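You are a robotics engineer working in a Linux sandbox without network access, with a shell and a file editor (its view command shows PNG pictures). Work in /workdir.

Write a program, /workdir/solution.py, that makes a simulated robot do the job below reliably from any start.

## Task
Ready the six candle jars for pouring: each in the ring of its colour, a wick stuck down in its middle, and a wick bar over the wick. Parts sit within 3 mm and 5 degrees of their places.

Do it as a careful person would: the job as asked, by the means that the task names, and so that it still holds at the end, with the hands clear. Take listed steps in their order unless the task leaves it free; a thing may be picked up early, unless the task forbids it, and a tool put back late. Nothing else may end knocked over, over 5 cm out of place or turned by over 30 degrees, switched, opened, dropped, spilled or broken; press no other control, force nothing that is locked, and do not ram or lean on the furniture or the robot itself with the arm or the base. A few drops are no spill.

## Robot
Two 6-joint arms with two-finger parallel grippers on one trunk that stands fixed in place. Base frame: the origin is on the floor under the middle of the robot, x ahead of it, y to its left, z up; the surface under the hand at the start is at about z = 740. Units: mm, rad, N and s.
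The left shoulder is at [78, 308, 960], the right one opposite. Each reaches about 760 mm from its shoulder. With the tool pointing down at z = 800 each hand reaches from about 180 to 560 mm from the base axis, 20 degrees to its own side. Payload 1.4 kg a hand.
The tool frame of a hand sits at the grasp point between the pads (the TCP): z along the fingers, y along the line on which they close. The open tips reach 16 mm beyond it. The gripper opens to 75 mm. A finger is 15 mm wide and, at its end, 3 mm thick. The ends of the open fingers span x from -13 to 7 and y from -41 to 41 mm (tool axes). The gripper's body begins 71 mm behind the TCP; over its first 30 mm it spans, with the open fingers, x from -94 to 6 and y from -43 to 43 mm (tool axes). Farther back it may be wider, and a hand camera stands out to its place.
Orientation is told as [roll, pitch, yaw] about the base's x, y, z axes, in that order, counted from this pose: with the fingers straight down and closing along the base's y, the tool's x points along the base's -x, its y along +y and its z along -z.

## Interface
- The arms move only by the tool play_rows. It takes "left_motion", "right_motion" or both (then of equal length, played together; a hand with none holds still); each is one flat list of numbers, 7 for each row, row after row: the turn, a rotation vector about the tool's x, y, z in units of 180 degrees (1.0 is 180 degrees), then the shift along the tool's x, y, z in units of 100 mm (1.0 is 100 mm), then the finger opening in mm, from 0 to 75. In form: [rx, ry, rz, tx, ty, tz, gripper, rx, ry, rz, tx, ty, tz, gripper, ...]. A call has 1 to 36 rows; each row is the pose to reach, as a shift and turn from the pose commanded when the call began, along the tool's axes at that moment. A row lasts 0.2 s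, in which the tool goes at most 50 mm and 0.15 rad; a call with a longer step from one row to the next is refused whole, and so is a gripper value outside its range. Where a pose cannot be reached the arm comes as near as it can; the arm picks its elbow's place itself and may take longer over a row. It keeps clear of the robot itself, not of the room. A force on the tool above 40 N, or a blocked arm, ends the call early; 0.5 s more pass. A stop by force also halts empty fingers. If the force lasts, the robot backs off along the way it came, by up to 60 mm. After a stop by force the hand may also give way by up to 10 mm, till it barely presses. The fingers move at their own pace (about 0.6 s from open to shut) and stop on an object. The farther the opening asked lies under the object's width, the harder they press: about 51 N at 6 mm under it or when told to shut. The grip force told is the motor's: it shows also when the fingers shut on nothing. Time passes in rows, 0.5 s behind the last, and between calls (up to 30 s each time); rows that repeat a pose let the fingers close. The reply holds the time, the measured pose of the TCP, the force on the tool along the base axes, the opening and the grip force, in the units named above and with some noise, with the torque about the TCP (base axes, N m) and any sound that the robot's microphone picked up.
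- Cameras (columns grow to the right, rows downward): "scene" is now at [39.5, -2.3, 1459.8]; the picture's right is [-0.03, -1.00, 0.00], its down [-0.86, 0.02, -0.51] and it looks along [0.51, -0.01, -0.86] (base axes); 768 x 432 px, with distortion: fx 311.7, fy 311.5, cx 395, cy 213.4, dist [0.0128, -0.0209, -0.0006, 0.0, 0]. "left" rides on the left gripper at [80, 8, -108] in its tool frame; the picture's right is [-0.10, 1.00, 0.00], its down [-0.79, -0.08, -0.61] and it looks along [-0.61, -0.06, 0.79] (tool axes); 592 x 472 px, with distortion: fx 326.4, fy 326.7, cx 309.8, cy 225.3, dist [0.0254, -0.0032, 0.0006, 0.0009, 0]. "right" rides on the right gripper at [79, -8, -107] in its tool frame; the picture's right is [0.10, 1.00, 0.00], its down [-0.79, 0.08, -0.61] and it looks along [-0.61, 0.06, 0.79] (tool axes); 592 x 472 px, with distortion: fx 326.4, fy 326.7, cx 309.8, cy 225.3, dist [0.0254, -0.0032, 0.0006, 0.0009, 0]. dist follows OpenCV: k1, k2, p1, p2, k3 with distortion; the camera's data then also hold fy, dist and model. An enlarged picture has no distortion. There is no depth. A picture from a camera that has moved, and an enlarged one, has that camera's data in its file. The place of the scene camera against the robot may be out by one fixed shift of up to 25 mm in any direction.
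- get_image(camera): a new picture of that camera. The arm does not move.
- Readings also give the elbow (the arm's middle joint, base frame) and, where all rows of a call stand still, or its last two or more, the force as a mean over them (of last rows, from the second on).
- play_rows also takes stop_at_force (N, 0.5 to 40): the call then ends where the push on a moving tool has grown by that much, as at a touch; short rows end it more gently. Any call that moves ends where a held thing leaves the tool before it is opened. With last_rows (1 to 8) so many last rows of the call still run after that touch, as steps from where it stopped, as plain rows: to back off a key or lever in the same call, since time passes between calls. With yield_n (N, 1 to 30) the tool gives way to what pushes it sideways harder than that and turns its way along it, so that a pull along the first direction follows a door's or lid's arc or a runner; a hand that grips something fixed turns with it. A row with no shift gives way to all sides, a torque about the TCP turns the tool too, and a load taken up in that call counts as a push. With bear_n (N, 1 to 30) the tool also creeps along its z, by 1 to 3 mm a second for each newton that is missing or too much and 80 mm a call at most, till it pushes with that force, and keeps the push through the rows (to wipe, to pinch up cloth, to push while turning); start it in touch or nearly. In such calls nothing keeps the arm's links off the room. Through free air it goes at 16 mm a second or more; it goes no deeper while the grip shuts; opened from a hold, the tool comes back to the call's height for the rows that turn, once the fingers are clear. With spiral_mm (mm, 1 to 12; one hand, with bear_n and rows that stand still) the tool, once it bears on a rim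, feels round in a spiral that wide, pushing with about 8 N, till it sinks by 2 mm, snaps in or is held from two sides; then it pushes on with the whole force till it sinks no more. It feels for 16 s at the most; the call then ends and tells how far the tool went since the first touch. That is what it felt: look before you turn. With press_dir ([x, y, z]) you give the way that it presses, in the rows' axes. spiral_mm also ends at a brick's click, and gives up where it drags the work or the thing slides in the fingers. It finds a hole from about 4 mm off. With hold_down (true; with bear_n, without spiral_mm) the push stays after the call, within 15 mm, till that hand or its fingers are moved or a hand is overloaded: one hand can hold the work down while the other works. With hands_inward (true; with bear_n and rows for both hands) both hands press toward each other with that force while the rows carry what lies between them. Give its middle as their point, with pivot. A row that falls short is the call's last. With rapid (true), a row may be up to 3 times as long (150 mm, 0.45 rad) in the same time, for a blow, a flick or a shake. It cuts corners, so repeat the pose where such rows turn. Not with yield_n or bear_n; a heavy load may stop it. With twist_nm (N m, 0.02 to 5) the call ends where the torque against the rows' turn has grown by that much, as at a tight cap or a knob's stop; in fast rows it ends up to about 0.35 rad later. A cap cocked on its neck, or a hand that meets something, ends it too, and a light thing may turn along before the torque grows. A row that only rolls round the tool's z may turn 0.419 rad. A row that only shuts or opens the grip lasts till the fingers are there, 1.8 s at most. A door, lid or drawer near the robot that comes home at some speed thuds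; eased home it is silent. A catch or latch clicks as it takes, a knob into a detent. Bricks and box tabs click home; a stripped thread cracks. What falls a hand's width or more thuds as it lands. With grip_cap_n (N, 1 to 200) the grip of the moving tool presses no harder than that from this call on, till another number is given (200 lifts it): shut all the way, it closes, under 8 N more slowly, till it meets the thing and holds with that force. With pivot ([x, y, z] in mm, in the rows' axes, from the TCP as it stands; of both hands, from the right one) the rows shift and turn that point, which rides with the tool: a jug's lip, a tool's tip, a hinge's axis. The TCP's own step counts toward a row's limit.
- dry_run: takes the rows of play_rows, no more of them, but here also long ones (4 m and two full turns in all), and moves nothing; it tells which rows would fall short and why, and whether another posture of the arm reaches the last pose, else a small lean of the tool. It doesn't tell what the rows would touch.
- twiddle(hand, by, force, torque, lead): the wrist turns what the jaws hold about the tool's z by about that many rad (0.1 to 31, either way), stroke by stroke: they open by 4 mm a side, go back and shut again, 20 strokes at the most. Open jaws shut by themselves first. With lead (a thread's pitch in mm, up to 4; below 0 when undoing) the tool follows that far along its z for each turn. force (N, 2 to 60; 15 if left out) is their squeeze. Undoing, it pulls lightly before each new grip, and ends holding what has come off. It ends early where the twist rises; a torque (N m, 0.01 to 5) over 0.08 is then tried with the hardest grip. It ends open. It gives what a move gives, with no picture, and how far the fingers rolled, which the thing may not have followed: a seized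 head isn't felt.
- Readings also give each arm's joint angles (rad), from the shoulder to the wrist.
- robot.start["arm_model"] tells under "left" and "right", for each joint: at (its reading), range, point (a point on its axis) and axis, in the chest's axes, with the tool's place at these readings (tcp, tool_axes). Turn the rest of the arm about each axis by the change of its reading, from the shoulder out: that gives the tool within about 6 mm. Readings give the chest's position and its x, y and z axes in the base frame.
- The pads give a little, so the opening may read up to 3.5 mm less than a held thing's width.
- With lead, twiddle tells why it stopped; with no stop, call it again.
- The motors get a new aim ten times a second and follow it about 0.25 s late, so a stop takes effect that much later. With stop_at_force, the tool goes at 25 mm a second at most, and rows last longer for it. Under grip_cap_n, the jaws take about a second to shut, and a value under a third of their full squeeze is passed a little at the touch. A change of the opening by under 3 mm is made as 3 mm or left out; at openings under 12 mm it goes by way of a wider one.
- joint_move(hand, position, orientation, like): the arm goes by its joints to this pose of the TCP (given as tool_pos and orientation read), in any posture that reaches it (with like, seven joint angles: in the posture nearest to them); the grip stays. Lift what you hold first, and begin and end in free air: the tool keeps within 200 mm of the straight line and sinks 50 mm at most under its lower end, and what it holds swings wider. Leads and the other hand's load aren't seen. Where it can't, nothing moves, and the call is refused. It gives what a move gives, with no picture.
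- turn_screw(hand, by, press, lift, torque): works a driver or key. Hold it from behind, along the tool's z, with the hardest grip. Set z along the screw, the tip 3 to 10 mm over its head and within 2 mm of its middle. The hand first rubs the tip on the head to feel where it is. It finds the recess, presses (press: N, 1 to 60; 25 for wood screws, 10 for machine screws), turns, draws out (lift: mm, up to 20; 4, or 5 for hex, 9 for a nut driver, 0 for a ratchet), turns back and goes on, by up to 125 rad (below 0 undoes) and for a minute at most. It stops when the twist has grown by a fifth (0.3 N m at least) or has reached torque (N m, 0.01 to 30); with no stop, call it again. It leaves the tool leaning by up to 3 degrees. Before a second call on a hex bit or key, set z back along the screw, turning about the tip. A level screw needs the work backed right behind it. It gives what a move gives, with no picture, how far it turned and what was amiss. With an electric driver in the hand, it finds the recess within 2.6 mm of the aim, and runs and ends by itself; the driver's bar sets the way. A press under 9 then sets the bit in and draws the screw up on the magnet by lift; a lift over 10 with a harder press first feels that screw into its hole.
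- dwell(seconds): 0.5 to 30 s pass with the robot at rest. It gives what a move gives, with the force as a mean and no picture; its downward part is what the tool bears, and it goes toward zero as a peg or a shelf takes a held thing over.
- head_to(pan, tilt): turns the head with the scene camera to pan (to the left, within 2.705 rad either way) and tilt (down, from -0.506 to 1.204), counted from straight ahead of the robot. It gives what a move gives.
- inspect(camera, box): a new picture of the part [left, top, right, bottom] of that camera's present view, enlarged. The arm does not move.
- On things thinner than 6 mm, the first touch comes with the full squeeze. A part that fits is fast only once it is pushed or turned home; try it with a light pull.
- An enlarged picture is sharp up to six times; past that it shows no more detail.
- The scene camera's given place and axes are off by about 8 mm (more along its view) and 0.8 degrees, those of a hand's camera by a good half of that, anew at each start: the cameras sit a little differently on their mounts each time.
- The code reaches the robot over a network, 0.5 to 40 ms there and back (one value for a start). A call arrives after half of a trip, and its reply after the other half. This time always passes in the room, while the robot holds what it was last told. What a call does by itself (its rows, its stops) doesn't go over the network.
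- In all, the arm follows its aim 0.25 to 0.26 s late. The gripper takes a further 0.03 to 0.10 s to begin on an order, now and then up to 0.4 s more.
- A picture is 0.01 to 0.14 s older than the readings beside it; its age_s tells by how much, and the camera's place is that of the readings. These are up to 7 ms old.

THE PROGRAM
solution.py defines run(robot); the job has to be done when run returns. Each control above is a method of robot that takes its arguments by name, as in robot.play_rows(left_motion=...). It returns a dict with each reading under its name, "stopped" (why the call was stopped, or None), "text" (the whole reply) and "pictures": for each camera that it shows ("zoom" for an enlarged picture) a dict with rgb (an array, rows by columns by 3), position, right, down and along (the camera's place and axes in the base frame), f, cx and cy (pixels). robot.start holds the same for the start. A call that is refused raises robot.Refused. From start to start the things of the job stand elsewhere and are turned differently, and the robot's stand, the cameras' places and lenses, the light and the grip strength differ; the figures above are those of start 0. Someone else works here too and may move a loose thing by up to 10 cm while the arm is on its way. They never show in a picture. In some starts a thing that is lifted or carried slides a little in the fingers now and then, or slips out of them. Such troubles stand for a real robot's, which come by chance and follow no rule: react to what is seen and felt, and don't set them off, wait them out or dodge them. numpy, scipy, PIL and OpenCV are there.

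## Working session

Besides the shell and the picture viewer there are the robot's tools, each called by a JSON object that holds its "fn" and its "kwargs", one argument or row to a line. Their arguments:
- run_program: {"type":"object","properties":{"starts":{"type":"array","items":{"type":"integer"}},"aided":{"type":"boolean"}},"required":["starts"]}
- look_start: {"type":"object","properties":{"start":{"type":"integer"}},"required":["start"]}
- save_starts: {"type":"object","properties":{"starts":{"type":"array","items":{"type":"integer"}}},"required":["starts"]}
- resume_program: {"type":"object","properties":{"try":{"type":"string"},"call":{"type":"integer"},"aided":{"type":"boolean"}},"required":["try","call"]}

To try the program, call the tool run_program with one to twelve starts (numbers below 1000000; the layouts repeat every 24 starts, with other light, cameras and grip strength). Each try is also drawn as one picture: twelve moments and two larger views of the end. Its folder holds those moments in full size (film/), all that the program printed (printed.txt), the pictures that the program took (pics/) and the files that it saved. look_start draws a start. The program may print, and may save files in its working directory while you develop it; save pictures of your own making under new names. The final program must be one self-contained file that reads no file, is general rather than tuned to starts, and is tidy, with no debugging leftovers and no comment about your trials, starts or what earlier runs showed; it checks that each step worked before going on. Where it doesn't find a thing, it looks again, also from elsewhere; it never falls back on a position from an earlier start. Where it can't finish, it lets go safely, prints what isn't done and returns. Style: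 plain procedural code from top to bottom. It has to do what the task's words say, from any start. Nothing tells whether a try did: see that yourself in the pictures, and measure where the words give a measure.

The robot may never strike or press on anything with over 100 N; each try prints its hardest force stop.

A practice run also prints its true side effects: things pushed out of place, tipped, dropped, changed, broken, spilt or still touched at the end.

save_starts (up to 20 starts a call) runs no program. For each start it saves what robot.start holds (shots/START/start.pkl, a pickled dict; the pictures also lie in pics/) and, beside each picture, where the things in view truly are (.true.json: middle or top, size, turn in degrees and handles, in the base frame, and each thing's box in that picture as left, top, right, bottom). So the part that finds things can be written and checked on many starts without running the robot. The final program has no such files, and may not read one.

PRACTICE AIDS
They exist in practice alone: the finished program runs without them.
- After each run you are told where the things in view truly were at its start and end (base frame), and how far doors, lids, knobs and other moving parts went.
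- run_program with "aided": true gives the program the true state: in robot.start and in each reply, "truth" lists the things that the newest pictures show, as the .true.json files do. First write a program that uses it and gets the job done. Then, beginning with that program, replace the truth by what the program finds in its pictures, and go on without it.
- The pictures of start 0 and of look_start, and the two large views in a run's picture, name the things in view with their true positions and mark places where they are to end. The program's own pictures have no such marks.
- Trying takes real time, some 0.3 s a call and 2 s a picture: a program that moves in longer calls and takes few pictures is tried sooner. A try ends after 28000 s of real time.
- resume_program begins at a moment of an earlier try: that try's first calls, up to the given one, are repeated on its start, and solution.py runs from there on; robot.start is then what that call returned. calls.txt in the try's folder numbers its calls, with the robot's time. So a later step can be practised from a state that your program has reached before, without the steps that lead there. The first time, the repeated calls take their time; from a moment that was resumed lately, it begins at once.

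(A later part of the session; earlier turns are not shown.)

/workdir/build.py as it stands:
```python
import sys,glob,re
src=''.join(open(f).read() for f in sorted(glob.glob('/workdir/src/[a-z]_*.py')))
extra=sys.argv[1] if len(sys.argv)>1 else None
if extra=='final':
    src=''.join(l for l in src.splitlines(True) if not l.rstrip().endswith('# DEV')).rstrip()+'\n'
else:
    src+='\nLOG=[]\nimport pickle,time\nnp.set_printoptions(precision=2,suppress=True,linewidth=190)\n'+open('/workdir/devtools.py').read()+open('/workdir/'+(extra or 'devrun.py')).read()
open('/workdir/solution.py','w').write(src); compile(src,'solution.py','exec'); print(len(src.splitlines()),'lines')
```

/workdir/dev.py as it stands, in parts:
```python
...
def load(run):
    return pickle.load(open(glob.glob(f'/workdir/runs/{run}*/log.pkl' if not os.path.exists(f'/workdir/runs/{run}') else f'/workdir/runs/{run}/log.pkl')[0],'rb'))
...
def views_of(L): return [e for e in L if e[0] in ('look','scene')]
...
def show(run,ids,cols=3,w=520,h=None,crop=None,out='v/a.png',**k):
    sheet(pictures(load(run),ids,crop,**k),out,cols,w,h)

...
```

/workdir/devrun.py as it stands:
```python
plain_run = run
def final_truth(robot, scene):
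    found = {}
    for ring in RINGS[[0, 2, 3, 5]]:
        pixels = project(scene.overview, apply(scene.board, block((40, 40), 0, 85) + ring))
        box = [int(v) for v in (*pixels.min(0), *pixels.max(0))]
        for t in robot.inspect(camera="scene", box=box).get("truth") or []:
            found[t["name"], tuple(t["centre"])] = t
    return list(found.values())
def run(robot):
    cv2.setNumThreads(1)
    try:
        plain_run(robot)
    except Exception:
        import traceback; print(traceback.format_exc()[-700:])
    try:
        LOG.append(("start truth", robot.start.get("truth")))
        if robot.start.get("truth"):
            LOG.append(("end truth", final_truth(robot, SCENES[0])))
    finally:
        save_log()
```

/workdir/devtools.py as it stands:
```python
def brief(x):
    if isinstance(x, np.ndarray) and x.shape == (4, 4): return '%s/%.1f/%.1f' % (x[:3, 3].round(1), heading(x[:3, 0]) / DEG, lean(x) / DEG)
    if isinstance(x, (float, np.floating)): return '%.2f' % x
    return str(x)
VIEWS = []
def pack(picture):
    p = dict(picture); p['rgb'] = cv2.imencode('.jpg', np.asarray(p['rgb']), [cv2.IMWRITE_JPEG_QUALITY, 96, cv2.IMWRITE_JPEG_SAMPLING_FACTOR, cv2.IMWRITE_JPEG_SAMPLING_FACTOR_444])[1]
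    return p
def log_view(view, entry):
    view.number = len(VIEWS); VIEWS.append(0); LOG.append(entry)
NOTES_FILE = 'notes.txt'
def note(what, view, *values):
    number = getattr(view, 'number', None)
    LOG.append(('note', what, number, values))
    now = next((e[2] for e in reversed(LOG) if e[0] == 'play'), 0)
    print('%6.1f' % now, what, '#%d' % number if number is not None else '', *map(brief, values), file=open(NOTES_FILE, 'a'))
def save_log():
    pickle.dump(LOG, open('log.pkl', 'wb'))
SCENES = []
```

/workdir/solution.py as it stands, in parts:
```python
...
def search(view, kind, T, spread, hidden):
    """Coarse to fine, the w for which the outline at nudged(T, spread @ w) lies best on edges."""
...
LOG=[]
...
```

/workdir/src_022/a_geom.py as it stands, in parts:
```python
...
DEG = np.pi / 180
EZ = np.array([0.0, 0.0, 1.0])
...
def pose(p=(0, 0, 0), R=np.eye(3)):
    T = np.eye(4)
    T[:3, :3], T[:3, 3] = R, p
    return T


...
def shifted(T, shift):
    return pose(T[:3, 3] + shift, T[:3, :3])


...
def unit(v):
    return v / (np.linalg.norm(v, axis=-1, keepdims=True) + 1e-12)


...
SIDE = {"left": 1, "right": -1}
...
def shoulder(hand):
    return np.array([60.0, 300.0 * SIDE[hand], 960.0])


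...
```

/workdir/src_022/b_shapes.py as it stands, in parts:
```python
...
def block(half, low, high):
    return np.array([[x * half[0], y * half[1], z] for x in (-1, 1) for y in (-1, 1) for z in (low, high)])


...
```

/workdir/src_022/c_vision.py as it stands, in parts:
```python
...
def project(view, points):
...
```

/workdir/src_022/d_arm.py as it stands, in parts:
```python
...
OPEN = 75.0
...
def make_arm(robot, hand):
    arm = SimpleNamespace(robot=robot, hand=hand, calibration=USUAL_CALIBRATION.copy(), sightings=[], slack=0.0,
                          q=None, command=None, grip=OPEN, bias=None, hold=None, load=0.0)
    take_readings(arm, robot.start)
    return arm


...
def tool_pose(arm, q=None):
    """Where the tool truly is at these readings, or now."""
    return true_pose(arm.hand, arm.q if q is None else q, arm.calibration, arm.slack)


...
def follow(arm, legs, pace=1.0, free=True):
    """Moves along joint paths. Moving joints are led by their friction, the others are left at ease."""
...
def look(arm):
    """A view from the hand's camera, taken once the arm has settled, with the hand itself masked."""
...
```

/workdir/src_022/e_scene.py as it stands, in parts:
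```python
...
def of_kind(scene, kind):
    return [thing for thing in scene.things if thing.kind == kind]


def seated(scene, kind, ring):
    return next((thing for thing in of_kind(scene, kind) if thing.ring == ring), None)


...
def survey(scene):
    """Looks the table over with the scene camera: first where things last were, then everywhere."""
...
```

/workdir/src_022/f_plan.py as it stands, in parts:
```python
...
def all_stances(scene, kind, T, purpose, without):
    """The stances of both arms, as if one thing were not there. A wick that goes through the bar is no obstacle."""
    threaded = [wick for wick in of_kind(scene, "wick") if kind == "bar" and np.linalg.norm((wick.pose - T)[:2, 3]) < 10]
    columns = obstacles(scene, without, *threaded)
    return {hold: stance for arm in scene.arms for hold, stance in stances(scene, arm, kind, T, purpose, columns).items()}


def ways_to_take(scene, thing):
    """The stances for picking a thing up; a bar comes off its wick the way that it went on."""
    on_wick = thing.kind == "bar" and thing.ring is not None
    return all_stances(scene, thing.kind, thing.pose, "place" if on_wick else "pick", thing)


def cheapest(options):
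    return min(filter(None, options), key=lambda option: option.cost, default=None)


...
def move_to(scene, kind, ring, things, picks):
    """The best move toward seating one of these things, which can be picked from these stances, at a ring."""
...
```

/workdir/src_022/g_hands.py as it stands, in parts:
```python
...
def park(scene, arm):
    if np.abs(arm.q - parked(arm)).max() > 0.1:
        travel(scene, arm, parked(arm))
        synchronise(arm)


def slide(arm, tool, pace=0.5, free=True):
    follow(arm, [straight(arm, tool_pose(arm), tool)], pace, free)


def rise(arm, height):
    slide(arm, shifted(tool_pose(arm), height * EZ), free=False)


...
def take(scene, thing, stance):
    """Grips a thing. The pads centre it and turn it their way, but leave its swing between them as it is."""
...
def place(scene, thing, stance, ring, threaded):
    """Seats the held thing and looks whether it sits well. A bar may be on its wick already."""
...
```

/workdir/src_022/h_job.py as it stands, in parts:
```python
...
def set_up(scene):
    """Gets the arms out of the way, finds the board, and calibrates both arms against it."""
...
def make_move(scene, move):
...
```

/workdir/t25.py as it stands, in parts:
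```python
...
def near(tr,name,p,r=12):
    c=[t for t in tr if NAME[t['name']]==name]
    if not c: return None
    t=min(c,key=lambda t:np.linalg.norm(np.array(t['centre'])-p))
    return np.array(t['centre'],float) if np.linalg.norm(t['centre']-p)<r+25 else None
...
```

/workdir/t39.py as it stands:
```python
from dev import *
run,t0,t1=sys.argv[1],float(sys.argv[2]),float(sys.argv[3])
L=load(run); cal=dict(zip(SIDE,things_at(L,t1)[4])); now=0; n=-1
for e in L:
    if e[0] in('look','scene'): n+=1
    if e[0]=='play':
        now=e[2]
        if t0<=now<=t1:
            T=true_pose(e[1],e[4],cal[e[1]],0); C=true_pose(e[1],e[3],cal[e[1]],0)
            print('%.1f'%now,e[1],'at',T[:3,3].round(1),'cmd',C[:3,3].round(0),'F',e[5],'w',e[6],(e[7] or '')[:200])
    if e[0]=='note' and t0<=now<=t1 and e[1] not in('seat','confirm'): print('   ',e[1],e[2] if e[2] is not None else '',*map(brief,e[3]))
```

```bash
cd /workdir && grep -l "left the tool" runs/0*/printed.txt; ls runs; grep -B3 "left the tool" runs/01*/notes.txt runs/020*/notes.txt runs/021*/notes.txt | cut -c1-170; python3 t39.py 022_start8 596 660
```

```text
runs/019_start0/printed.txt
runs/019_start3/printed.txt
runs/022_start20/printed.txt
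runs/022_start9/printed.txt
002_start1
004_start0
005_start0
006_start0
006_start24
007_start0
008_start3
009_start3
010_start0
010_start1
010_start2
010_start3
011_start0
011_start2
012_start1
012_start13
012_start2
013_start0
014_start0
014_start1
015_start0
016_start3
017_start3
018_start3
019_start0
019_start1
019_start3
020_start2
020_start20
020_start25
020_start27
020_start4
020_start6
021_start3
022_start10
022_start12
022_start16
022_start19
022_start2
022_start20
022_start4
022_start5
022_start6
022_start7
022_start8
022_start9
023_start16
024_start16
025_start16
runs/019_start0/notes.txt-  96.3 pick #27 jar [635.6 359.1 740. ]/0.0/0.0 [635.8 358.9 740.1]/0.0/0.0 0.79
runs/019_start0/notes.txt- 100.2 reached  [2.74 0.08 2.55]
runs/019_start0/notes.txt- 101.8 grip  jar [26.41 -0.02 35.48] 54.20
runs/019_start0/notes.txt: 104.4 SETBACK  the arm was stopped: stopped in row 6 (left hand): the held thing left the tool; the commanded pose is now the measured one
--
runs/019_start3/notes.txt- 180.6 pick #45 jar [650.6 315.8 740. ]/0.0/0.0 [650.2 315.1 740.4]/0.0/0.0 0.87
runs/019_start3/notes.txt- 184.4 reached  [ 2.46 -0.2   3.56]
runs/019_start3/notes.txt- 186.7 grip  jar [26.01  0.61 35.5 ] 54.40
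runs/019_start3/notes.txt: 189.0 SETBACK  the arm was stopped: stopped in row 6 (left hand): the held thing left the tool; the commanded pose is now the measured one
596.6 right at [ 280.2 -351.8 1120. ] cmd [ 275. -353. 1118.] F [2.6 0.7 2.3] w 15.5 
    board 140 board [535.2  89.5 760. ]/0.1/0.0 [534.9  89.4 760.4]/0.1/0.0 1.00 92
    measure 140 jar 0 None [-0.18  1.22 -0.14] 0.00 1.87
    measure 140 wick 0 None [ 1.82 -4.42  0.  ] 0.00 0.00
    board 140 board [535.2  89.5 760. ]/0.1/0.0 [534.9  89.4 760.4]/0.1/0.0 1.00 92
    measure 140 jar 1 None [ 0.37 -0.21  0.28] 0.00 0.13
    measure 140 wick 1 None [ 0.55 -1.07  0.  ] 0.00 0.00
    board 140 board [535.2  89.5 760. ]/0.1/0.0 [534.9  89.4 760.4]/0.1/0.0 1.00 92
    measure 140 jar 2 None [-0.79  0.14  0.14] 0.00 0.10
    measure 140 wick 2 None [0.22 0.89 0.  ] 0.00 0.00
    board 140 board [535.2  89.5 760. ]/0.1/0.0 [534.9  89.4 760.4]/0.1/0.0 1.00 92
    measure 140 jar 3 None [ 0.15 -0.18 -0.02] 0.00 0.19
    measure 140 wick 3 None [ 0.49 -0.7   0.  ] 0.00 0.00
    board 140 board [535.2  89.5 760. ]/0.1/0.0 [534.9  89.4 760.4]/0.1/0.0 1.00 92
    measure 140 jar 4 None [0.08 0.18 0.42] 0.00 0.10
    measure 140 wick 4 None [0.87 0.53 0.  ] 0.00 0.00
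    board 140 board [535.2  89.5 760. ]/0.1/0.0 [534.9  89.4 760.4]/0.1/0.0 1.00 92
    measure 140 jar 5 None [ 0.01 -0.6   0.32] 0.00 0.17
    SURVEY  [0, 1, 6] 64 s
    MOVE  wick [492.2  90.9 758. ]/90.1/0.0 4 left 2.30 [492.2  90.9 828. ]/154.2/165.0 [489.2  89.4 828. ]/153.9/165.0
603.5 left at [492.1  90.3 870. ] cmd [495.  89. 867.] F [-6.6  3.  -0.4] w 27.8 
606.0 left at [491.6  88.9 835.5] cmd [489.  89. 827.] F [0.3 0.3 2.3] w 27.8 
606.9 left at [493.8  88.9 836.4] cmd [495.  88. 836.] F [ 3.4 -1.   1.5] w 27.8 
608.0 left at [493.   89.7 830.1] cmd [492.  91. 822.] F [-0.7  0.6  1.2] w 27.8 
    reached  [ 0.93 -0.87  2.05]
609.2 left at [492.3  90.7 826.5] cmd [492.  91. 822.] F [-1.4  1.3 -0.3] w 1.5 
    grip  wick [17.26  0.   66.27] 1.50
610.7 left at [491.6  91.5 862.9] cmd [495.  90. 878.] F [-1.  -0.5 -2.8] w 1.5 
615.0 left at [491.   87.1 892.6] cmd [493.  88. 887.] F [-11.6   4.2  -2.6] w 1.5 
    held 144 wick [491.4  88.3 821.6]/-26.3/0.2 [492.7  86.  823.2]/-26.3/1.0 0.22 64
    held 144 wick [491.4  88.3 821.6]/-26.3/0.2 [472.4  97.4 818.1]/-26.2/10.6 0.18 76
    SETBACK  the wick is not seen in the hand
617.6 left at [490.5  88.2 918.3] cmd [492.  89. 920.] F [-7.2  2.7 -3.2] w 1.5 
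621.5 left at [ 266.7 -124.3  842.4] cmd [ 268. -129.  842.] F [-0.3  1.6 -0.2] w 1.5 
622.8 left at [ 268.1 -129.7  815. ] cmd [ 269. -129.  809.] F [-1.2  2.8  1.1] w 1.5 
623.8 left at [ 270.4 -132.1  815.5] cmd [ 273. -135.  818.] F [-0.3  3.5 -0.8] w 1.5 
    aimed  0.37 [ 0.72 -2.2   7.02]
624.9 left at [ 271.6 -132.1  813.1] cmd [ 271. -129.  803.] F [-2.3  4.2  1.7] w 1.5 
    sunk  [ 1.2  -2.48  4.61] 0.38
626.1 left at [ 271.  -131.   809.1] cmd [ 271. -129.  803.] F [-1.4  2.4  1.9] w 15.5 
627.6 left at [ 274.9 -131.9  851.5] cmd [ 277. -133.  862.] F [-0.6  0.2 -2.9] w 15.5 
632.0 left at [ 273.7  358.1 1135.5] cmd [ 269.  357. 1134.] F [ 3.3 -1.   3.2] w 15.5 
    board 145 board [535.2  89.5 760. ]/0.1/0.0 [534.9  89.4 760.4]/0.1/0.0 1.00 92
    measure 145 jar 0 None [-0.13  1.23 -0.2 ] 0.00 1.86
    measure 145 wick 0 None [ 1.78 -4.17  0.  ] 0.00 0.00
    board 145 board [535.2  89.5 760. ]/0.1/0.0 [534.9  89.4 760.4]/0.1/0.0 1.00 92
    measure 145 jar 1 None [ 0.38 -0.2   0.25] 0.00 0.13
    measure 145 wick 1 None [ 0.55 -1.07  0.  ] 0.00 0.00
    board 145 board [535.2  89.5 760. ]/0.1/0.0 [534.9  89.4 760.4]/0.1/0.0 1.00 92
    measure 145 jar 2 None [-0.78  0.15  0.11] 0.00 0.10
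    measure 145 wick 2 None [0.22 0.89 0.  ] 0.00 0.00
    board 145 board [535.2  89.5 760. ]/0.1/0.0 [534.9  89.4 760.4]/0.1/0.0 1.00 92
    measure 145 jar 3 None [ 0.12 -0.18  0.01] 0.00 0.21
    measure 145 wick 3 None [ 0.49 -0.7   0.  ] 0.00 0.00
    board 145 board [535.2  89.5 760. ]/0.1/0.0 [534.9  89.4 760.4]/0.1/0.0 1.00 92
    board 145 board [535.2  89.5 760. ]/0.1/0.0 [534.9  89.4 760.4]/0.1/0.0 1.00 92
    measure 145 jar 5 None [ 0.05 -0.58  0.28] 0.00 0.15
    SURVEY  [0, 2, 6] 67 s
    DOUBT  jar 4
638.5 left at [494.2  88.8 841.1] cmd [494.  87. 835.] F [ 2.6 -1.6 -0.2] w 68.1 
    board 148 board [535.2  89.5 760. ]/0.1/0.0 [535.4  89.5 760.1]/0.1/0.1 1.00 54
    board 148 board [535.2  89.5 760. ]/0.1/0.0 [535.4  89.5 760.1]/0.1/0.1 1.00 54
    SETBACK  the jar is not seen at its place
643.8 left at [ 272.2  357.4 1133.5] cmd [ 269.  356. 1133.] F [ 1.7 -0.7  1.5] w 68.1 
    board 149 board [535.2  89.5 760. ]/0.1/0.0 [534.9  89.4 760.4]/0.1/0.0 1.00 92
    measure 149 jar 0 None [-0.1   1.23 -0.22] 0.00 1.85
    measure 149 wick 0 None [ 1.85 -4.46  0.  ] 0.00 0.00
    board 149 board [535.2  89.5 760. ]/0.1/0.0 [534.9  89.4 760.4]/0.1/0.0 1.00 92
    measure 149 jar 1 None [ 0.38 -0.2   0.25] 0.00 0.13
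    measure 149 wick 1 None [ 0.55 -1.08  0.  ] 0.00 0.00
    board 149 board [535.2  89.5 760. ]/0.1/0.0 [534.9  89.4 760.4]/0.1/0.0 1.00 92
    measure 149 jar 2 None [-0.76  0.14  0.1 ] 0.00 0.10
    measure 149 wick 2 None [0.22 0.89 0.  ] 0.00 0.00
    board 149 board [535.2  89.5 760. ]/0.1/0.0 [534.9  89.4 760.4]/0.1/0.0 1.00 92
    measure 149 jar 3 None [ 0.11 -0.18  0.02] 0.00 0.20
    measure 149 wick 3 None [ 0.48 -0.69  0.  ] 0.00 0.00
    board 149 board [535.2  89.5 760. ]/0.1/0.0 [534.9  89.4 760.4]/0.1/0.0 1.00 92
    board 149 board [535.2  89.5 760. ]/0.1/0.0 [534.9  89.4 760.4]/0.1/0.0 1.00 92
    measure 149 jar 5 None [ 0.04 -0.58  0.29] 0.00 0.15
    SURVEY  [0, 2, 6] 69 s
    DOUBT  jar 4
650.3 left at [493.9  87.  839.8] cmd [493.  85. 835.] F [-5.6  2.9  0.1] w 68.1 
    board 152 board [535.2  89.5 760. ]/0.1/0.0 [535.   88.9 759.9]/0.0/0.0 1.00 52
    board 152 board [535.2  89.5 760. ]/0.1/0.0 [535.   88.9 759.9]/0.0/0.0 1.00 52
    SETBACK  the jar is not seen at its place
655.3 left at [ 273.2  357.8 1135.6] cmd [ 269.  358. 1133.] F [ 0.6 -1.6  1.5] w 68.1 
    board 153 board [535.2  89.5 760. ]/0.1/0.0 [534.9  89.4 760.3]/0.1/0.0 1.00 127
    measure 153 jar 0 None [-0.11  1.23 -0.16] 0.00 1.85
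    measure 153 wick 0 None [ 1.8  -4.13  0.  ] 0.00 0.00
    board 153 board [535.2  89.5 760. ]/0.1/0.0 [534.9  89.4 760.3]/0.1/0.0 1.00 127
    measure 153 jar 1 None [ 0.34 -0.21  0.35] 0.00 0.14
    measure 153 wick 1 None [ 0.55 -1.07  0.  ] 0.00 0.00
    board 153 board [535.2  89.5 760. ]/0.1/0.0 [534.9  89.4 760.3]/0.1/0.0 1.00 127
    measure 153 jar 2 None [-0.81  0.13  0.2 ] 0.00 0.11
    measure 153 wick 2 None [0.21 0.89 0.  ] 0.00 0.00
    board 153 board [535.2  89.5 760. ]/0.1/0.0 [534.9  89.4 760.3]/0.1/0.0 1.00 127
    measure 153 jar 3 None [ 0.04 -0.22  0.15] 0.00 0.21
    measure 153 wick 3 None [ 0.49 -0.7   0.  ] 0.00 0.00
    board 153 board [535.2  89.5 760. ]/0.1/0.0 [534.9  89.4 760.3]/0.1/0.0 1.00 127
    measure 153 jar 5 None [ 0.05 -0.6   0.33] 0.00 0.15
    SURVEY  [1, 2, 6] 73 s
    MOVE  jar [ 269.3 -133.9  740. ]/0.0/0.0 4 left 3.95 [ 269.3 -133.9  782. ]/65.7/147.0 [489.2  89.4 794. ]/153.9/147.0grep: runs/021*/notes.txt: No such file or directory
```

```bash
cd /workdir && cat > t40.py <<'E'
from dev import *
for run in sys.argv[1:]:
    L=load(run); now=0; cur=None
    for e in L:
        if e[0]=='play': now=e[2]
        if e[0]!='note': continue
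        w,v=e[1],e[3]
        if w=='MOVE':
            if cur: print(cur)
            cur='%s %4d wick z%d>%s %s t%d'%(run,now,v[1][2,3],v[2],v[3][0],180-np.arccos(v[5][2,2])/DEG) if v[0]=='wick' else None
        elif cur and w=='held': cur+=' h%.2f'%v[3]
        elif cur and w=='sunk': cur+=' sunk%s'%v[0].round(1)
        elif cur and w=='press': cur+=' P%s'%v[1].round(0)
        elif cur and w=='CHECK' and v[0]=='wick': cur+=' C%.2f'%v[2]
        elif cur and w=='SETBACK': cur+=' !'+v[0][:30]
    if cur: print(cur)
E
python3 t40.py 022_start8 022_start9 022_start12 022_start5; cat exp9.py exp10.py | head -120
```

```text
022_start8  292 wick z745>0 l t25 h0.78 h0.78 h0.74 sunk[ 1.3 -0.5  1.7] sunk[1.4 0.  1.7] sunk[0.3 0.2 1.6] P[-2.  2. 10.] C0.63 C0.57 C0.66
022_start8  357 wick z758>0 l t25 !the wick is not seen at its ri C0.15
022_start8  382 wick z745>1 l t33 h0.87 h0.86 h0.57 sunk[ 0.5 -0.9  0.1] P[ 2. -1. 11.] C0.68
022_start8  422 wick z758>1 l t33 h0.80 h0.80 h0.64 sunk[ 0.9 -0.4 -0.3] P[-3.  0. 10.] C0.55
022_start8  458 wick z745>2 r t33 h0.79 h0.79 h0.72 sunk[1.9 1.2 3.1] sunk[1.6 1.  1.4] sunk[0.6 0.8 1. ] P[3. 1. 9.] C0.16
022_start8  507 wick z745>3 l t33 h0.74 h0.72 h0.88 sunk[ 1.6 -0.   0.6] sunk[-0.2  0.5  0.4] P[-0.  0.  9.] C0.10
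022_start8  550 wick z745>4 r t33 h0.76 h0.73 h0.79 sunk[ 0.7  1.1 -0.1] sunk[ 0.6  0.4 -0.1] P[ 3.  4. 10.] C0.92
022_start8  596 wick z758>4 l t15 h0.22 h0.18 !the wick is not seen in the ha sunk[ 1.2 -2.5  4.6] !the jar is not seen at its pla !the jar is not seen at its pla
022_start8  693 wick z745>4 r t33 h0.79 h0.79 h0.83 sunk[2.1 1.9 2.5] sunk[1.2 1.3 3. ] sunk[1.4 1.8 2.5] sunk[1.7 1.9 1.9] P[-0.  0.  8.] C1.18
022_start8  743 wick z758>4 l t15 h0.68 h0.71 h0.81 sunk[ 2.3 -1.2  2.4] sunk[ 2.6 -0.9  2.5] sunk[-0.2  0.4  2.4] P[ 0. -1. 11.] C3.49
022_start8  800 wick z758>4 l t15 !the wick is not seen at its ri !the wick is not seen at its pl C0.51
022_start8 1367 wick z758>4 r t40 !the wick is not seen at its ri C4.38
022_start8 1398 wick z758>4 l t15 h0.78 h0.76 h0.12 !the jar is not seen in its rin sunk[ 0.3 -0.3 -1.1]
022_start8 1502 wick z758>4 r t56 h0.92 h0.92 h0.00 sunk[1.2 1.6 0.3] sunk[0.5 0.5 0.2] P[-0. -0. 10.] C0.55
022_start8 1543 wick z740>5 r t15 h0.70 h0.70 h0.71 sunk[-0.3  0.1 -0. ] P[ 4.  4. 11.] C0.20
022_start9  357 wick z745>0 l t33 h0.72 h0.71 h0.67 sunk[ 1.  -0.1  0.9] P[ 1. -1.  7.] P[-4.  0. 12.] C0.11
022_start9  446 wick z745>1 l t33 h0.76 h0.78 h0.57 sunk[ 1.5 -0.3  0.7] sunk[0.6 0.  0.7] P[ 1. -0. 10.] C0.04
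022_start9  541 wick z745>2 r t33 h0.84 h0.85 h0.00 sunk[-0.7  0.3 -0.5] P[1. 0. 9.] C1.65
022_start9  580 wick z758>2 r t33 h0.77 h0.79 h0.88 sunk[ 0.6  0.6 -0. ] P[ 3.  1. 10.] C1.44
022_start9  621 wick z758>2 r t33 h0.85 h0.85 h0.92 sunk[ 0.6 -0.8 -0. ] P[ 0.  0. 10.] C1.62
022_start9  660 wick z758>2 r t33 h0.81 h0.80 h0.88 sunk[-0.9 -0.4 -0.5] P[-1. -1.  8.] C0.13
022_start9  700 wick z745>4 r t33 h0.75 h0.77 h0.83 sunk[0.4 1.5 1.1] sunk[0.4 1.3 0.4] sunk[-0.1  0.7 -0. ] P[1. 1. 9.] C0.58
022_start9  745 wick z745>5 r t15 h0.76 h0.70 h0.70 sunk[-0.3 -0.   0.5] P[3. 1. 9.] C0.10
022_start12  313 wick z745>0 l t40 h0.82 h0.82 h0.29 sunk[ 2.  -1.2  0.8] sunk[ 1.7 -0.9  0.9] sunk[ 1.  -0.7  1.2] sunk[ 1.6 -0.3  0.7] P[ 2. -1.  7.] P[ 1. -1. 12.] C2.18
022_start12  367 wick z758>0 l t25 h0.87 h0.84 h0.75 sunk[1.7 0.3 1.8] sunk[-0.7 -0.2 -1.1] P[ 1. -1. 10.] C0.06
022_start12  410 wick z745>1 l t40 h0.79 h0.79 h0.44 sunk[0.3 0.1 0.1] P[-1. -0.  9.] C0.30
022_start12  447 wick z745>2 r t33 h0.77 h0.77 h0.00 sunk[0.6 0.5 3.2] P[4. 2. 8.] C0.14
022_start12  485 wick z745>3 r t40 h0.94 h0.94 h0.72 sunk[0.6 1.2 2.1] sunk[1.7 3.  3.9] sunk[-0.7  0.4 -0.7] P[ 1.  1. 10.] C0.88
022_start12  538 wick z758>3 l t5 h0.77 h0.77 h0.83 sunk[ 2.2 -0.6 -0.2] sunk[-0.3 -0.3 -0.2] P[-2.  2.  8.] C0.60
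022_start12  585 wick z745>4 r t33 h0.81 h0.83 h0.93 sunk[-1.7 -1.2 -0.6] sunk[-0.9 -0.4 -0.5] P[ 3.  3. 10.] C0.36
022_start12  630 wick z745>5 r t15 h0.81 h0.81 h0.92 sunk[ 0.6  0.9 -0.6] P[4. 3. 9.] C0.22
022_start12  950 wick z758>2 r t33 h0.75 h0.78 h0.94 sunk[ 0.7  0.1 -0.4] P[ 2.  2. 10.] C0.13
022_start5  286 wick z745>0 l t25 h0.74 h0.74 h0.69 sunk[-1.7  0.5 -0.6] sunk[ 0.6  0.1 -0.4] P[1. 0. 9.] C0.02
022_start5  332 wick z745>1 l t33 h0.80 h0.80 h0.67 sunk[ 1.1 -0.3  0.4] P[ 3. -1. 10.] C0.29
022_start5  371 wick z745>2 r t33 h0.87 h0.87 h0.85 sunk[ 2.3  1.  -0.5] sunk[-0.4 -0.3 -0.9] P[-2. -1. 12.] C0.13
022_start5  410 wick z745>3 l t15 h0.73 h0.73 h0.58 sunk[ 0.8 -1.1 -0.4] sunk[ 0.2 -0.3  0.3] P[-2.  1.  8.] C0.05
022_start5  455 wick z745>4 r t25 h0.81 h0.81 h0.56 sunk[-0.1  0.1  0. ] P[3. 3. 9.] C0.70
022_start5  494 wick z758>4 l t15 !the wick is not seen at its ri C0.29
022_start5  522 wick z745>5 r t15 h0.79 h0.79 h0.85 sunk[ 1.1  1.  -1.1] sunk[ 0.1  0.4 -1. ] P[-0. -1.  8.] C0.19
022_start5  912 wick z758>4 l t15 h0.82 h0.79 h1.00 sunk[-0.2  0.5 -0.9] P[ 1. -1. 10.] C0.32
022_start5 1055 wick z758>4 l t15 h0.78 h0.77 h0.90 sunk[-0.9  0.6  0.5] P[ 1. -1. 10.] C0.40
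def tz(robot):
    tr=[e for e in LOG if e[0]=='play'][-1][8]['truth']
    return [(t['name'][-4:],t['centre'],t['tilt'],t['yaw']) for t in tr if t['centre'][2]>(771 if 'jar' in t['name'] else 790)]
def run(robot):
    arm=make_arm(robot,'right'); arm.grip=0; synchronise(arm); set_grip(arm,0)
    foot=inv(tool_pose(arm))[:3,:3]@(-70*EZ); T0=tool_pose(arm)
    def say(w): print(w,(tool_pose(arm)-T0)[:3,3],arm.force,arm.width,tz(robot),[l for l in LOG[-1][8]['text'].splitlines() if 'ound' in l] if LOG[-1][0]=='play' else '')
    def pull(w):
        rise(arm,10); say(w); slide(arm,shifted(T0,-1*EZ),.3,False)
    say('start')
    def hold(force,secs):
        torque = point_rates(arm, foot).T @ (-force * EZ) / 1000; rest=arm.q+arm.bias
        play(arm,list(np.linspace(arm.command,rest+torque/STIFFNESS,8)[1:])); robot.dwell(seconds=secs); set_grip(arm,0); say('pressing')
        play(arm,list(np.linspace(arm.command,rest,8)[1:]))
    hold(12,15); pull('after long press')
    hold(12,1); set_grip(arm,16); robot.dwell(seconds=20); set_grip(arm,16); say('released')
    set_grip(arm,0); pull('regrip')
    hold(33,2); pull('after 33 N')
    hold(12,1); set_grip(arm,16)
    for d in (9,12,15):
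        slide(arm,T0@pose([0,d,0]),.2,False); say('side %d'%d)
    slide(arm,T0,.2,False); say('back'); rise(arm,45)
def run(robot):
    import re
    out=[]
    for hand in ('left',):
        arm=make_arm(robot,hand); synchronise(arm); follow(arm,[[parked(arm)]])
        start=inv(forward(hand,arm.command))
        for yaw in (0,-45,-90,90):
          for tilt in (5,33,56):
            for y in (-100,100,300,480):
              for z in (770,830,890):
                xs=np.arange(440,90,-10.0); rows=[]
                for x in xs:
                    T=start@pose([x,y,z],tool_axes(yaw*DEG,tilt*DEG)); rows+=[*(rotvec(T[:3,:3])/np.pi),*(T[:3,3]/100),75]
                try: t=robot.dry_run(**{hand+'_motion':[float(v) for v in rows]})['text']
                except robot.Refused as r: t='REFUSED '+str(r)
                out.append((hand,yaw,tilt,y,z,t))
    pickle.dump(out,open('dry.pkl','wb')); print(out[0][-1][:600]); print(out[7][-1][:600])
```

```bash
cd /workdir && python3 t39.py 022_start8 550 596 | grep -v "board\|measure . *jar"; cat > t41.py <<'E'
from dev import *
run=sys.argv[1]; L=load(run); V=views_of(L); ids=list(map(int,sys.argv[4:])); c=np.array([float(sys.argv[2]),float(sys.argv[3])])
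for i in ids:
    if V[i][0]=='look':
        print(i,[(t['name'][-4:],t['centre'],t['tilt'],t['yaw']) for t in V[i][7] or [] if np.linalg.norm(np.array(t['centre'][:2])-c)<40])
show(run,ids,3,520)
E
python3 t41.py 022_start8 492 90 138 139 143 144; cat runs/018_start3/printed.txt runs/017_start3/printed.txt
```

```text
550.6 left at [ 272.4  357.3 1135.5] cmd [ 270.  356. 1139.] F [-0.8 -1.9 -3.3] w 15.5 
    measure 133 jar 0 None [-0.17  1.22 -0.15] 0.00 1.86
    measure 133 wick 0 None [ 1.86 -4.56  0.  ] 0.00 0.00
    measure 133 jar 1 None [ 0.37 -0.2   0.28] 0.00 0.13
    measure 133 wick 1 None [ 0.55 -1.07  0.  ] 0.00 0.00
    measure 133 jar 2 None [-0.79  0.14  0.12] 0.00 0.11
    measure 133 wick 2 None [0.21 0.89 0.  ] 0.00 0.00
    measure 133 jar 3 None [ 0.09 -0.19  0.04] 0.00 0.21
    measure 133 wick 3 None [ 0.48 -0.71  0.  ] 0.00 0.00
    measure 133 jar 4 None [0.09 0.24 0.47] 0.00 0.10
    measure 133 jar 5 None [ 0.06 -0.59  0.25] 0.00 0.15
    SURVEY  [0, 2, 6] 60 s
    MOVE  wick [ 437.8 -236.3  745. ]/0.0/0.0 4 right 2.66 [ 437.8 -236.3  815. ]/-170.4/147.0 [489.2  89.4 828. ]/-137.8/147.0
557.0 right at [ 434.9 -236.   854.9] cmd [ 435. -234.  851.] F [-2.3 -1.   2.6] w 27.8 
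    pick 136 wick [ 437.8 -236.3  745. ]/0.0/0.0 [ 437.9 -237.4  744.9]/0.0/0.0 0.77
559.6 right at [ 438.  -236.9  820.6] cmd [ 436. -238.  817.] F [ 1.3 -0.6  3.1] w 27.8 
560.5 right at [ 441.2 -236.9  821.9] cmd [ 444. -236.  824.] F [-2.   0.3  0.4] w 27.8 
561.6 right at [ 438.3 -237.5  813.6] cmd [ 438. -238.  812.] F [-2.1 -0.2  0.7] w 27.8 
    reached  [ 0.29  0.4  -1.27]
562.8 right at [ 438.4 -238.3  813.8] cmd [ 438. -238.  812.] F [-2.3 -0.3  1.2] w 1.5 
    grip  wick [37.03  0.   58.14] 1.50
564.3 right at [ 439.3 -238.4  857.6] cmd [ 443. -238.  864.] F [-1.2  0.3 -2. ] w 1.5 
568.7 right at [491.9  89.7 895.9] cmd [492.  92. 889.] F [-6.8 -5.3 -1.4] w 1.5 
    held 137 wick [493.2  88.9 827. ]/41.5/0.5 [492.6  88.8 826.7]/41.5/0.2 0.76 70
    held 137 wick [493.2  88.9 827. ]/41.5/0.5 [492.4  88.6 827. ]/41.5/0.2 0.73 70
571.5 right at [487.   90.9 834.9] cmd [485.  90. 825.] F [ 0.5 -0.4  2.3] w 1.5 
    held 138 wick [487.6  89.7 765.7]/42.3/0.2 [487.5  89.7 765.7]/42.3/0.1 0.79 14
573.7 right at [488.9  92.6 836.2] cmd [490.  95. 837.] F [-0.9 -0.6 -0.1] w 1.5 
574.4 right at [490.6  92.3 836.6] cmd [493.  93. 837.] F [ 0.4  0.6 -0.4] w 1.5 
575.2 right at [490.3  92.6 836.5] cmd [490.  94. 837.] F [0.6 0.7 0. ] w 1.5 
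    aimed  0.84 [2.88 2.87 9.99]
576.5 right at [489.6  90.8 826.4] cmd [488.  89. 817.] F [-3.2 -3.2  1.2] w 1.5 
    sunk  [ 0.75  1.09 -0.09] 0.15
578.1 right at [489.1  89.5 828.6] cmd [491.  89. 840.] F [ 6.   5.7 -0.6] w 1.5 
579.0 right at [489.   89.4 827.6] cmd [492.  91. 830.] F [-3.5 -2.1  0.5] w 1.5 
579.8 right at [489.1  89.5 827.7] cmd [492.  91. 829.] F [-2.9 -3.4 -0.1] w 1.5 
580.5 right at [489.3  89.3 827.6] cmd [492.  91. 829.] F [-3.5 -3.4 -0.1] w 1.5 
581.2 right at [489.3  89.3 827.7] cmd [492.  91. 829.] F [-4.  -3.2 -0.8] w 1.5 
582.0 right at [489.4  89.3 827.7] cmd [492.  91. 829.] F [-3.7 -3.3 -1. ] w 1.5 
582.7 right at [489.4  89.4 827.8] cmd [493.  92. 829.] F [-2.9 -3.2  0.1] w 1.5 
    aimed  1.31 [-0.03 -0.3   1.31]
583.9 right at [489.6  90.3 826.3] cmd [490.  88. 818.] F [-2.5 -2.7  1.5] w 1.5 
    sunk  [ 0.62  0.41 -0.13] 0.08
586.6 right at [488.1  90.7 823.6] cmd [456.  54. 770.] F [3.  3.9 9.8] w 1.5 
    press  [487.33  90.03 754.31] [3.  3.9 9.8]
588.0 right at [490.3  90.5 826.9] cmd [485.  87. 816.] F [5.7 5.  4.5] w 1.5 
    eased  [488.88  91.24 757.66] [5.7 5.  4.5]
589.2 right at [487.6  88.8 824.1] cmd [485.  87. 816.] F [-1.3 -2.7  1.2] w 15.5 
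590.9 right at [489.9  88.5 884.8] cmd [492.  89. 899.] F [-1.6 -0.2 -2.4] w 15.5 
    measure 139 wick 4 None [3.05 1.55 0.  ] 0.00 0.00
    CHECK  wick 4 0.92
138 [(' jar', [475.0, 90.0, 782.0], 0, 79.0)]
139 [(' jar', [475.0, 90.0, 782.0], 0, 79.0)]
143 [(' jar', [475.0, 90.0, 782.0], 0, 79.0)]
144 [(' jar', [473.0, 86.0, 845.0], 0, 78.0)]
start [0. 0. 0.] [-0.3 -0.3  0.2] 1.6 [('wick', [474.0, -102.0, 802.0], 0, -105.0), (' jar', [474.0, -102.0, 782.0], 0, -84.0)] []
pressing [-1.02 -0.14 -1.9 ] [-0.5 -0.2 11.5] 1.6 [('wick', [474.0, -101.0, 802.0], 0, -105.0), (' jar', [474.0, -102.0, 782.0], 0, -84.0)] []
after long press [-0.48  0.14  7.69] [ 0.1  1.  -1.4] 1.6 [('wick', [473.0, -101.0, 809.0], 1, -105.0), (' jar', [474.0, -102.0, 782.0], 0, -84.0)] []
pressing [-1.05 -0.2  -1.6 ] [ 0.6 -0.1 10.2] 1.6 [('wick', [474.0, -101.0, 802.0], 0, -105.0), (' jar', [474.0, -102.0, 782.0], 0, -85.0)] []
released [-0.09  0.03 -0.3 ] [ 0.3 -0.9 -0.8] 15.6 [('wick', [474.0, -101.0, 802.0], 0, -105.0), (' jar', [474.0, -102.0, 782.0], 0, -85.0)] []
regrip [-0.13  0.1   7.79] [-4.8 -2.6 -2.3] 1.6 [('wick', [474.0, -101.0, 809.0], 1, -105.0), (' jar', [474.0, -102.0, 782.0], 0, -85.0)] []
pressing [-5.45 -2.87 -9.78] [-2.1 -0.8 28.2] 1.6 [('wick', [474.0, -101.0, 802.0], 0, -105.0), (' jar', [474.0, -102.0, 782.0], 0, -85.0)] []
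after 33 N [ 0.26 -0.14  7.29] [-1.8 -0.8 -2.1] 1.6 [('wick', [474.0, -101.0, 809.0], 1, -105.0), (' jar', [474.0, -102.0, 782.0], 0, -85.0)] []
pressing [-1.33 -0.6  -1.99] [-1.5 -0.6 11.6] 1.6 [('wick', [473.0, -101.0, 802.0], 0, -105.0), (' jar', [474.0, -102.0, 782.0], 0, -85.0)] []
side 9 [-3.7   6.09 -0.14] [2.5 1.6 1.3] 15.6 [('wick', [473.0, -101.0, 802.0], 0, -105.0), (' jar', [474.0, -102.0, 782.0], 0, -85.0)] []
side 12 [-5.38  9.87 -0.67] [3.7 0.8 1.2] 15.6 [('wick', [471.0, -98.0, 803.0], 5, -105.0), (' jar', [474.0, -102.0, 782.0], 0, -85.0)] []
side 15 [-3.41 13.06  1.81] [-5.2 -4.3 -0.9] 15.6 [('wick', [472.0, -96.0, 803.0], 7, -105.0), (' jar', [474.0, -102.0, 782.0], 0, -85.0)] []
back [-2.05  1.47 -0.51] [ 0.8  1.6 -0.7] 15.6 [('wick', [473.0, -101.0, 802.0], 0, -105.0), (' jar', [474.0, -102.0, 782.0], 0, -85.0)] []
Traceback (most recent call last):
  File "solution.py", line 1373, in run
    pick_up(scene,t,c.pick); (place_jar if kind=='jar' else test_wick)(scene,t,c.place,ring)
                             ~~~~~~~~~~~~~~~~~~~~~~~~~~~~~~~~~~~~~~~~~^^^^^^^^^^^^^^^^^^^^^^
  File "solution.py", line 1354, in test_wick
    if force: press(arm, foot, force)
              ~~~~~^^^^^^^^^^^^^^^^^^
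  File "solution.py", line 1257, in press
    play(arm, list(np.linspace(arm.command, rest + share * torque / STIFFNESS, 4)[1:]))
    ~~~~^^^^^^^^^^^^^^^^^^^^^^^^^^^^^^^^^^^^^^^^^^^^^^^^^^^^^^^^^^^^^^^^^^^^^^^^^^^^^^^
  File "solution.py", line 565, in play
    reply = arm.robot.play_rows(**{arm.hand + "_motion": [float(v) for v in rows]}, **options)
Refused: row 3 steps farther than a row can; nothing moved
```

View /workdir/v/a.png

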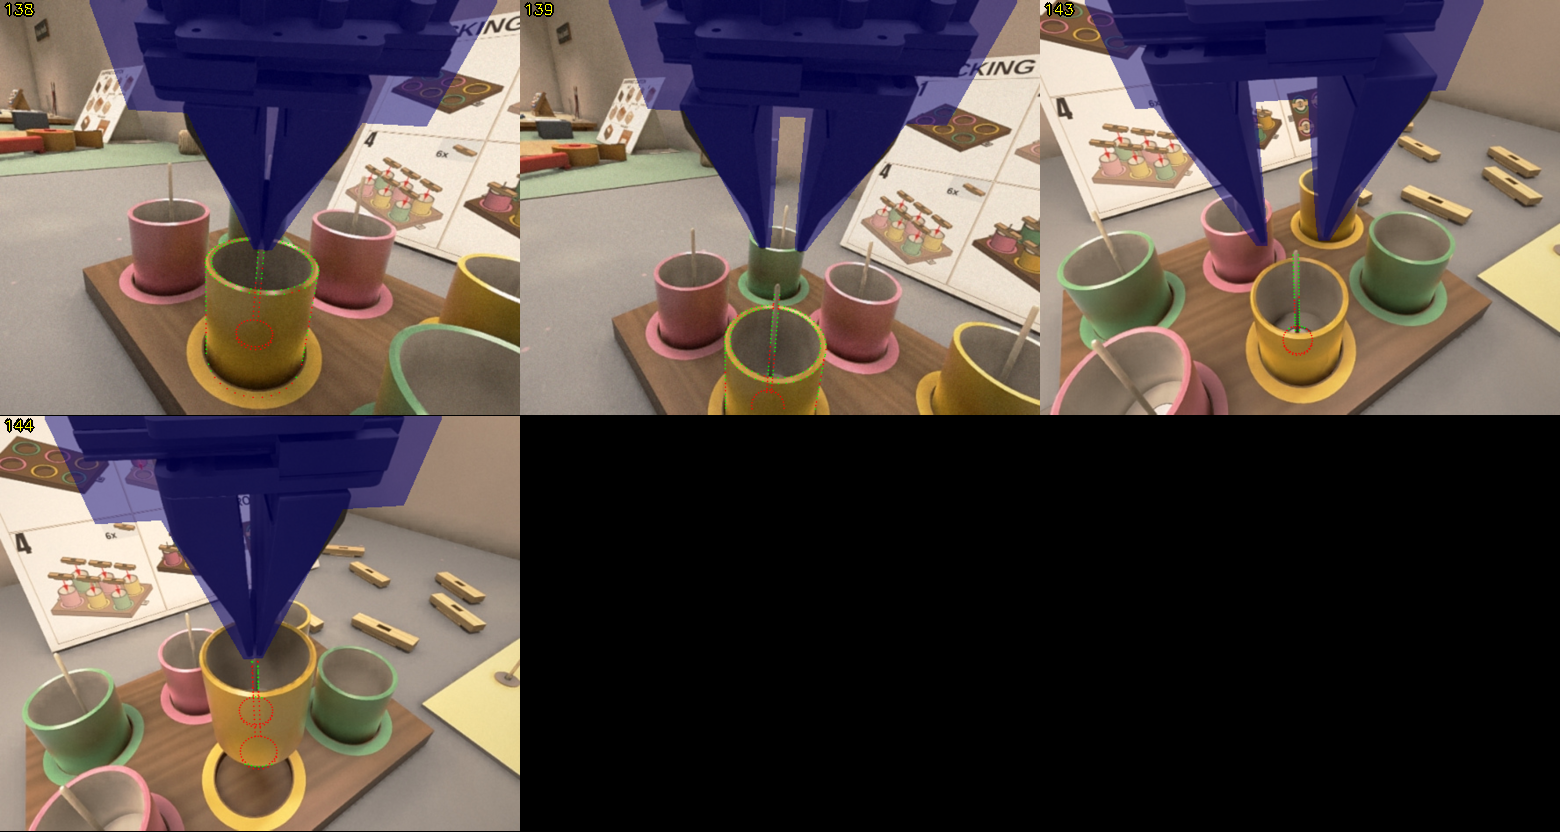

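```bash
cd /workdir && cat > t42.py <<'E'
from dev import *
import re
keys=Counter()
for run in sorted(x.split('/')[1] for x in glob.glob('runs/02[02]_*/log.pkl')):
    L=load(run); last=None
    for e in L:
        if e[0]=='note' and e[1] in('MOVE',): last=e[3][0]
        if e[0]=='play':
            for l in e[8]['text'].splitlines():
                k=re.sub(r'[-\d.]+','#',l)[:90]; keys[k]+=1
                if re.search('sound|click|thud|hear|micro',l): print(run,e[2],last,l[:150])
for k,n in keys.most_common(60): print(n,k)
E
python3 t42.py; sed -n 1,400p runs/017_start3/solution.py | grep -c . ; grep -n "" runs/022_start8/calls.txt | awk -F'[ :]+' '$0 ~ /(58[0-9]|59[01])\./' | head -20
```

```text
9172 time_s: #
9172 left_tool_pos: [#, #, #]
9172 left_orientation: [#, #, #]
9172 left_wrist_force: [#, #, #]
9172 left_wrist_torque: [#, #, #]
9172 left_width: #
9172 left_grasp_force: #
9172 left_joint angles: [#, #, #, #, #, #, #]
9172 left_elbow: [#, #, #]
9172 right_tool_pos: [#, #, #]
9172 right_orientation: [#, #, #]
9172 right_wrist_force: [#, #, #]
9172 right_wrist_torque: [#, #, #]
9172 right_width: #
9172 right_grasp_force: #
9172 right_joint angles: [#, #, #, #, #, #, #]
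9172 right_elbow: [#, #, #]
9172 chest position: [#, #, #]
9172 chest axes: [[#, #, #], [#, #, #], [#, #, #]]
9172 head pan, tilt: [#, #]
5852 right joints allow a turn about the tool's z of: [#, #]
3320 left joints allow a turn about the tool's z of: [#, #]
1165 left_mean force: [#, #, #]
1165 right_mean force: [#, #, #]
269 stops so far: #
6 stops so far: #, the hardest at # N
3 stopped in row # (left hand): the held thing left the tool; the commanded pose is now the 
1 stopped in row # (right hand): the arm was blocked; the commanded pose is now the measured
1 left hand out of reach, approached as far as the arm can: row # (row #: the arm would meet
1 stopped in row # (right hand): the arm was blocked (hand on something outside); the comman
1 right hand out of reach, approached as far as the arm can: row # (row #: the arm can't tak
294
470:470 580.5 s play_rows
471:471 581.2 s play_rows
472:472 582.0 s play_rows
473:473 582.7 s play_rows
474:474 583.9 s play_rows
475:475 586.6 s play_rows
476:476 588.0 s play_rows
477:477 589.2 s play_rows
478:478 590.9 s play_rows
1204:1204 1580.2 s play_rows
1205:1205 1580.9 s joint_move
1206:1206 1581.0 s inspect
1207:1207 1584.2 s inspect
1208:1208 1584.3 s inspect
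1209:1209 1588.6 s play_rows
1210:1210 1589.7 s dwell
1211:1211 1589.7 s get_image
1212:1212 1591.2 s play_rows
```

```bash
cd /workdir && cat > exp13.py <<'E'
def peek(scene, near):
    pixels = project(scene.overview, block((45, 45), -20, 100) + near)
    box = [int(v) for v in (*pixels.min(0), *pixels.max(0))]
    tr = scene.robot.inspect(camera="scene", box=box).get("truth") or []
    return [(t['name'][-4:], t['centre'], t['tilt']) for t in tr if np.linalg.norm(np.array(t['centre'][:2]) - near[:2]) < 60 and t['centre'][2] > 775]
def hand_truth(arm):
    look(arm); tr = LOG[-1][7] or []; p = tool_pose(arm)[:3, 3]
    return [(t['name'][-4:], t['centre'], t['tilt']) for t in tr if np.linalg.norm(np.array(t['centre']) - p) < 75]
def run(robot):
    global PRESS, press
    cv2.setNumThreads(1)
    scene = SimpleNamespace(robot=robot, arms=[make_arm(robot, hand) for hand in SIDE], things=[], cards=[], setbacks=[], misses=[], tries=Counter())
    set_up(scene); real = press
    forces = [[0, 10, 18], [10, 4, 14], [7, 10, 24]][int(abs(robot.start["left_tool_pos"][0]) * 10) % 3]
    def parkall():
        for arm in scene.arms: park(scene, arm)
    try:
      for ring, force in zip((0, 2, 4), forces):
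        PRESS = force; press = real if force else (lambda *a: True)
        for kind in ('jar', 'wick'):
            for _ in range(3):
                parkall(); survey(scene)
                if seated(scene, kind, ring): break
                things = [t for t in of_kind(scene, kind) if t.ring is None]
                make_move(scene, move_to(scene, kind, ring, things, [ways_to_take(scene, t) for t in things]))
                if seated(scene, kind, ring): break
        parkall(); jar, wick = seated(scene, 'jar', ring), seated(scene, 'wick', ring); at = jar.pose[:3, 3].copy()
        print('force', force, [e[3][1][2] for e in LOG if e[0] == 'note' and e[1] == 'press'][-1:], peek(scene, at))
        scene.things = [t for t in scene.things if t is not wick]
        stance = cheapest(all_stances(scene, 'jar', jar.pose, 'place', jar).values()); stance.opening = OPEN; arm = stance.arm
        take(scene, jar, stance); rise(arm, 60)
        slide(arm, shifted(tool_pose(arm), 60 * EZ + 60 * unit((shoulder(arm.hand) - at) * [1, 1, 0])))
        T = tool_pose(arm); q = arm.q.copy(); q2 = q.copy(); q2[4] = 1.25 * (1 if q[4] <= 0 else -1) * 1.0
        follow(arm, [[q2]], 0.5); print('  tilted', hand_truth(arm)); follow(arm, [[q]], 0.5)
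        place(scene, jar, stance, ring, False); parkall(); print('  back', peek(scene, at))
        jar.good = True; wick.good = True; scene.things.append(wick)
    except Exception:
        import traceback; print(traceback.format_exc()[-500:])
    save_log()
E
python3 build.py exp13.py
```

```text
1920 lines
```

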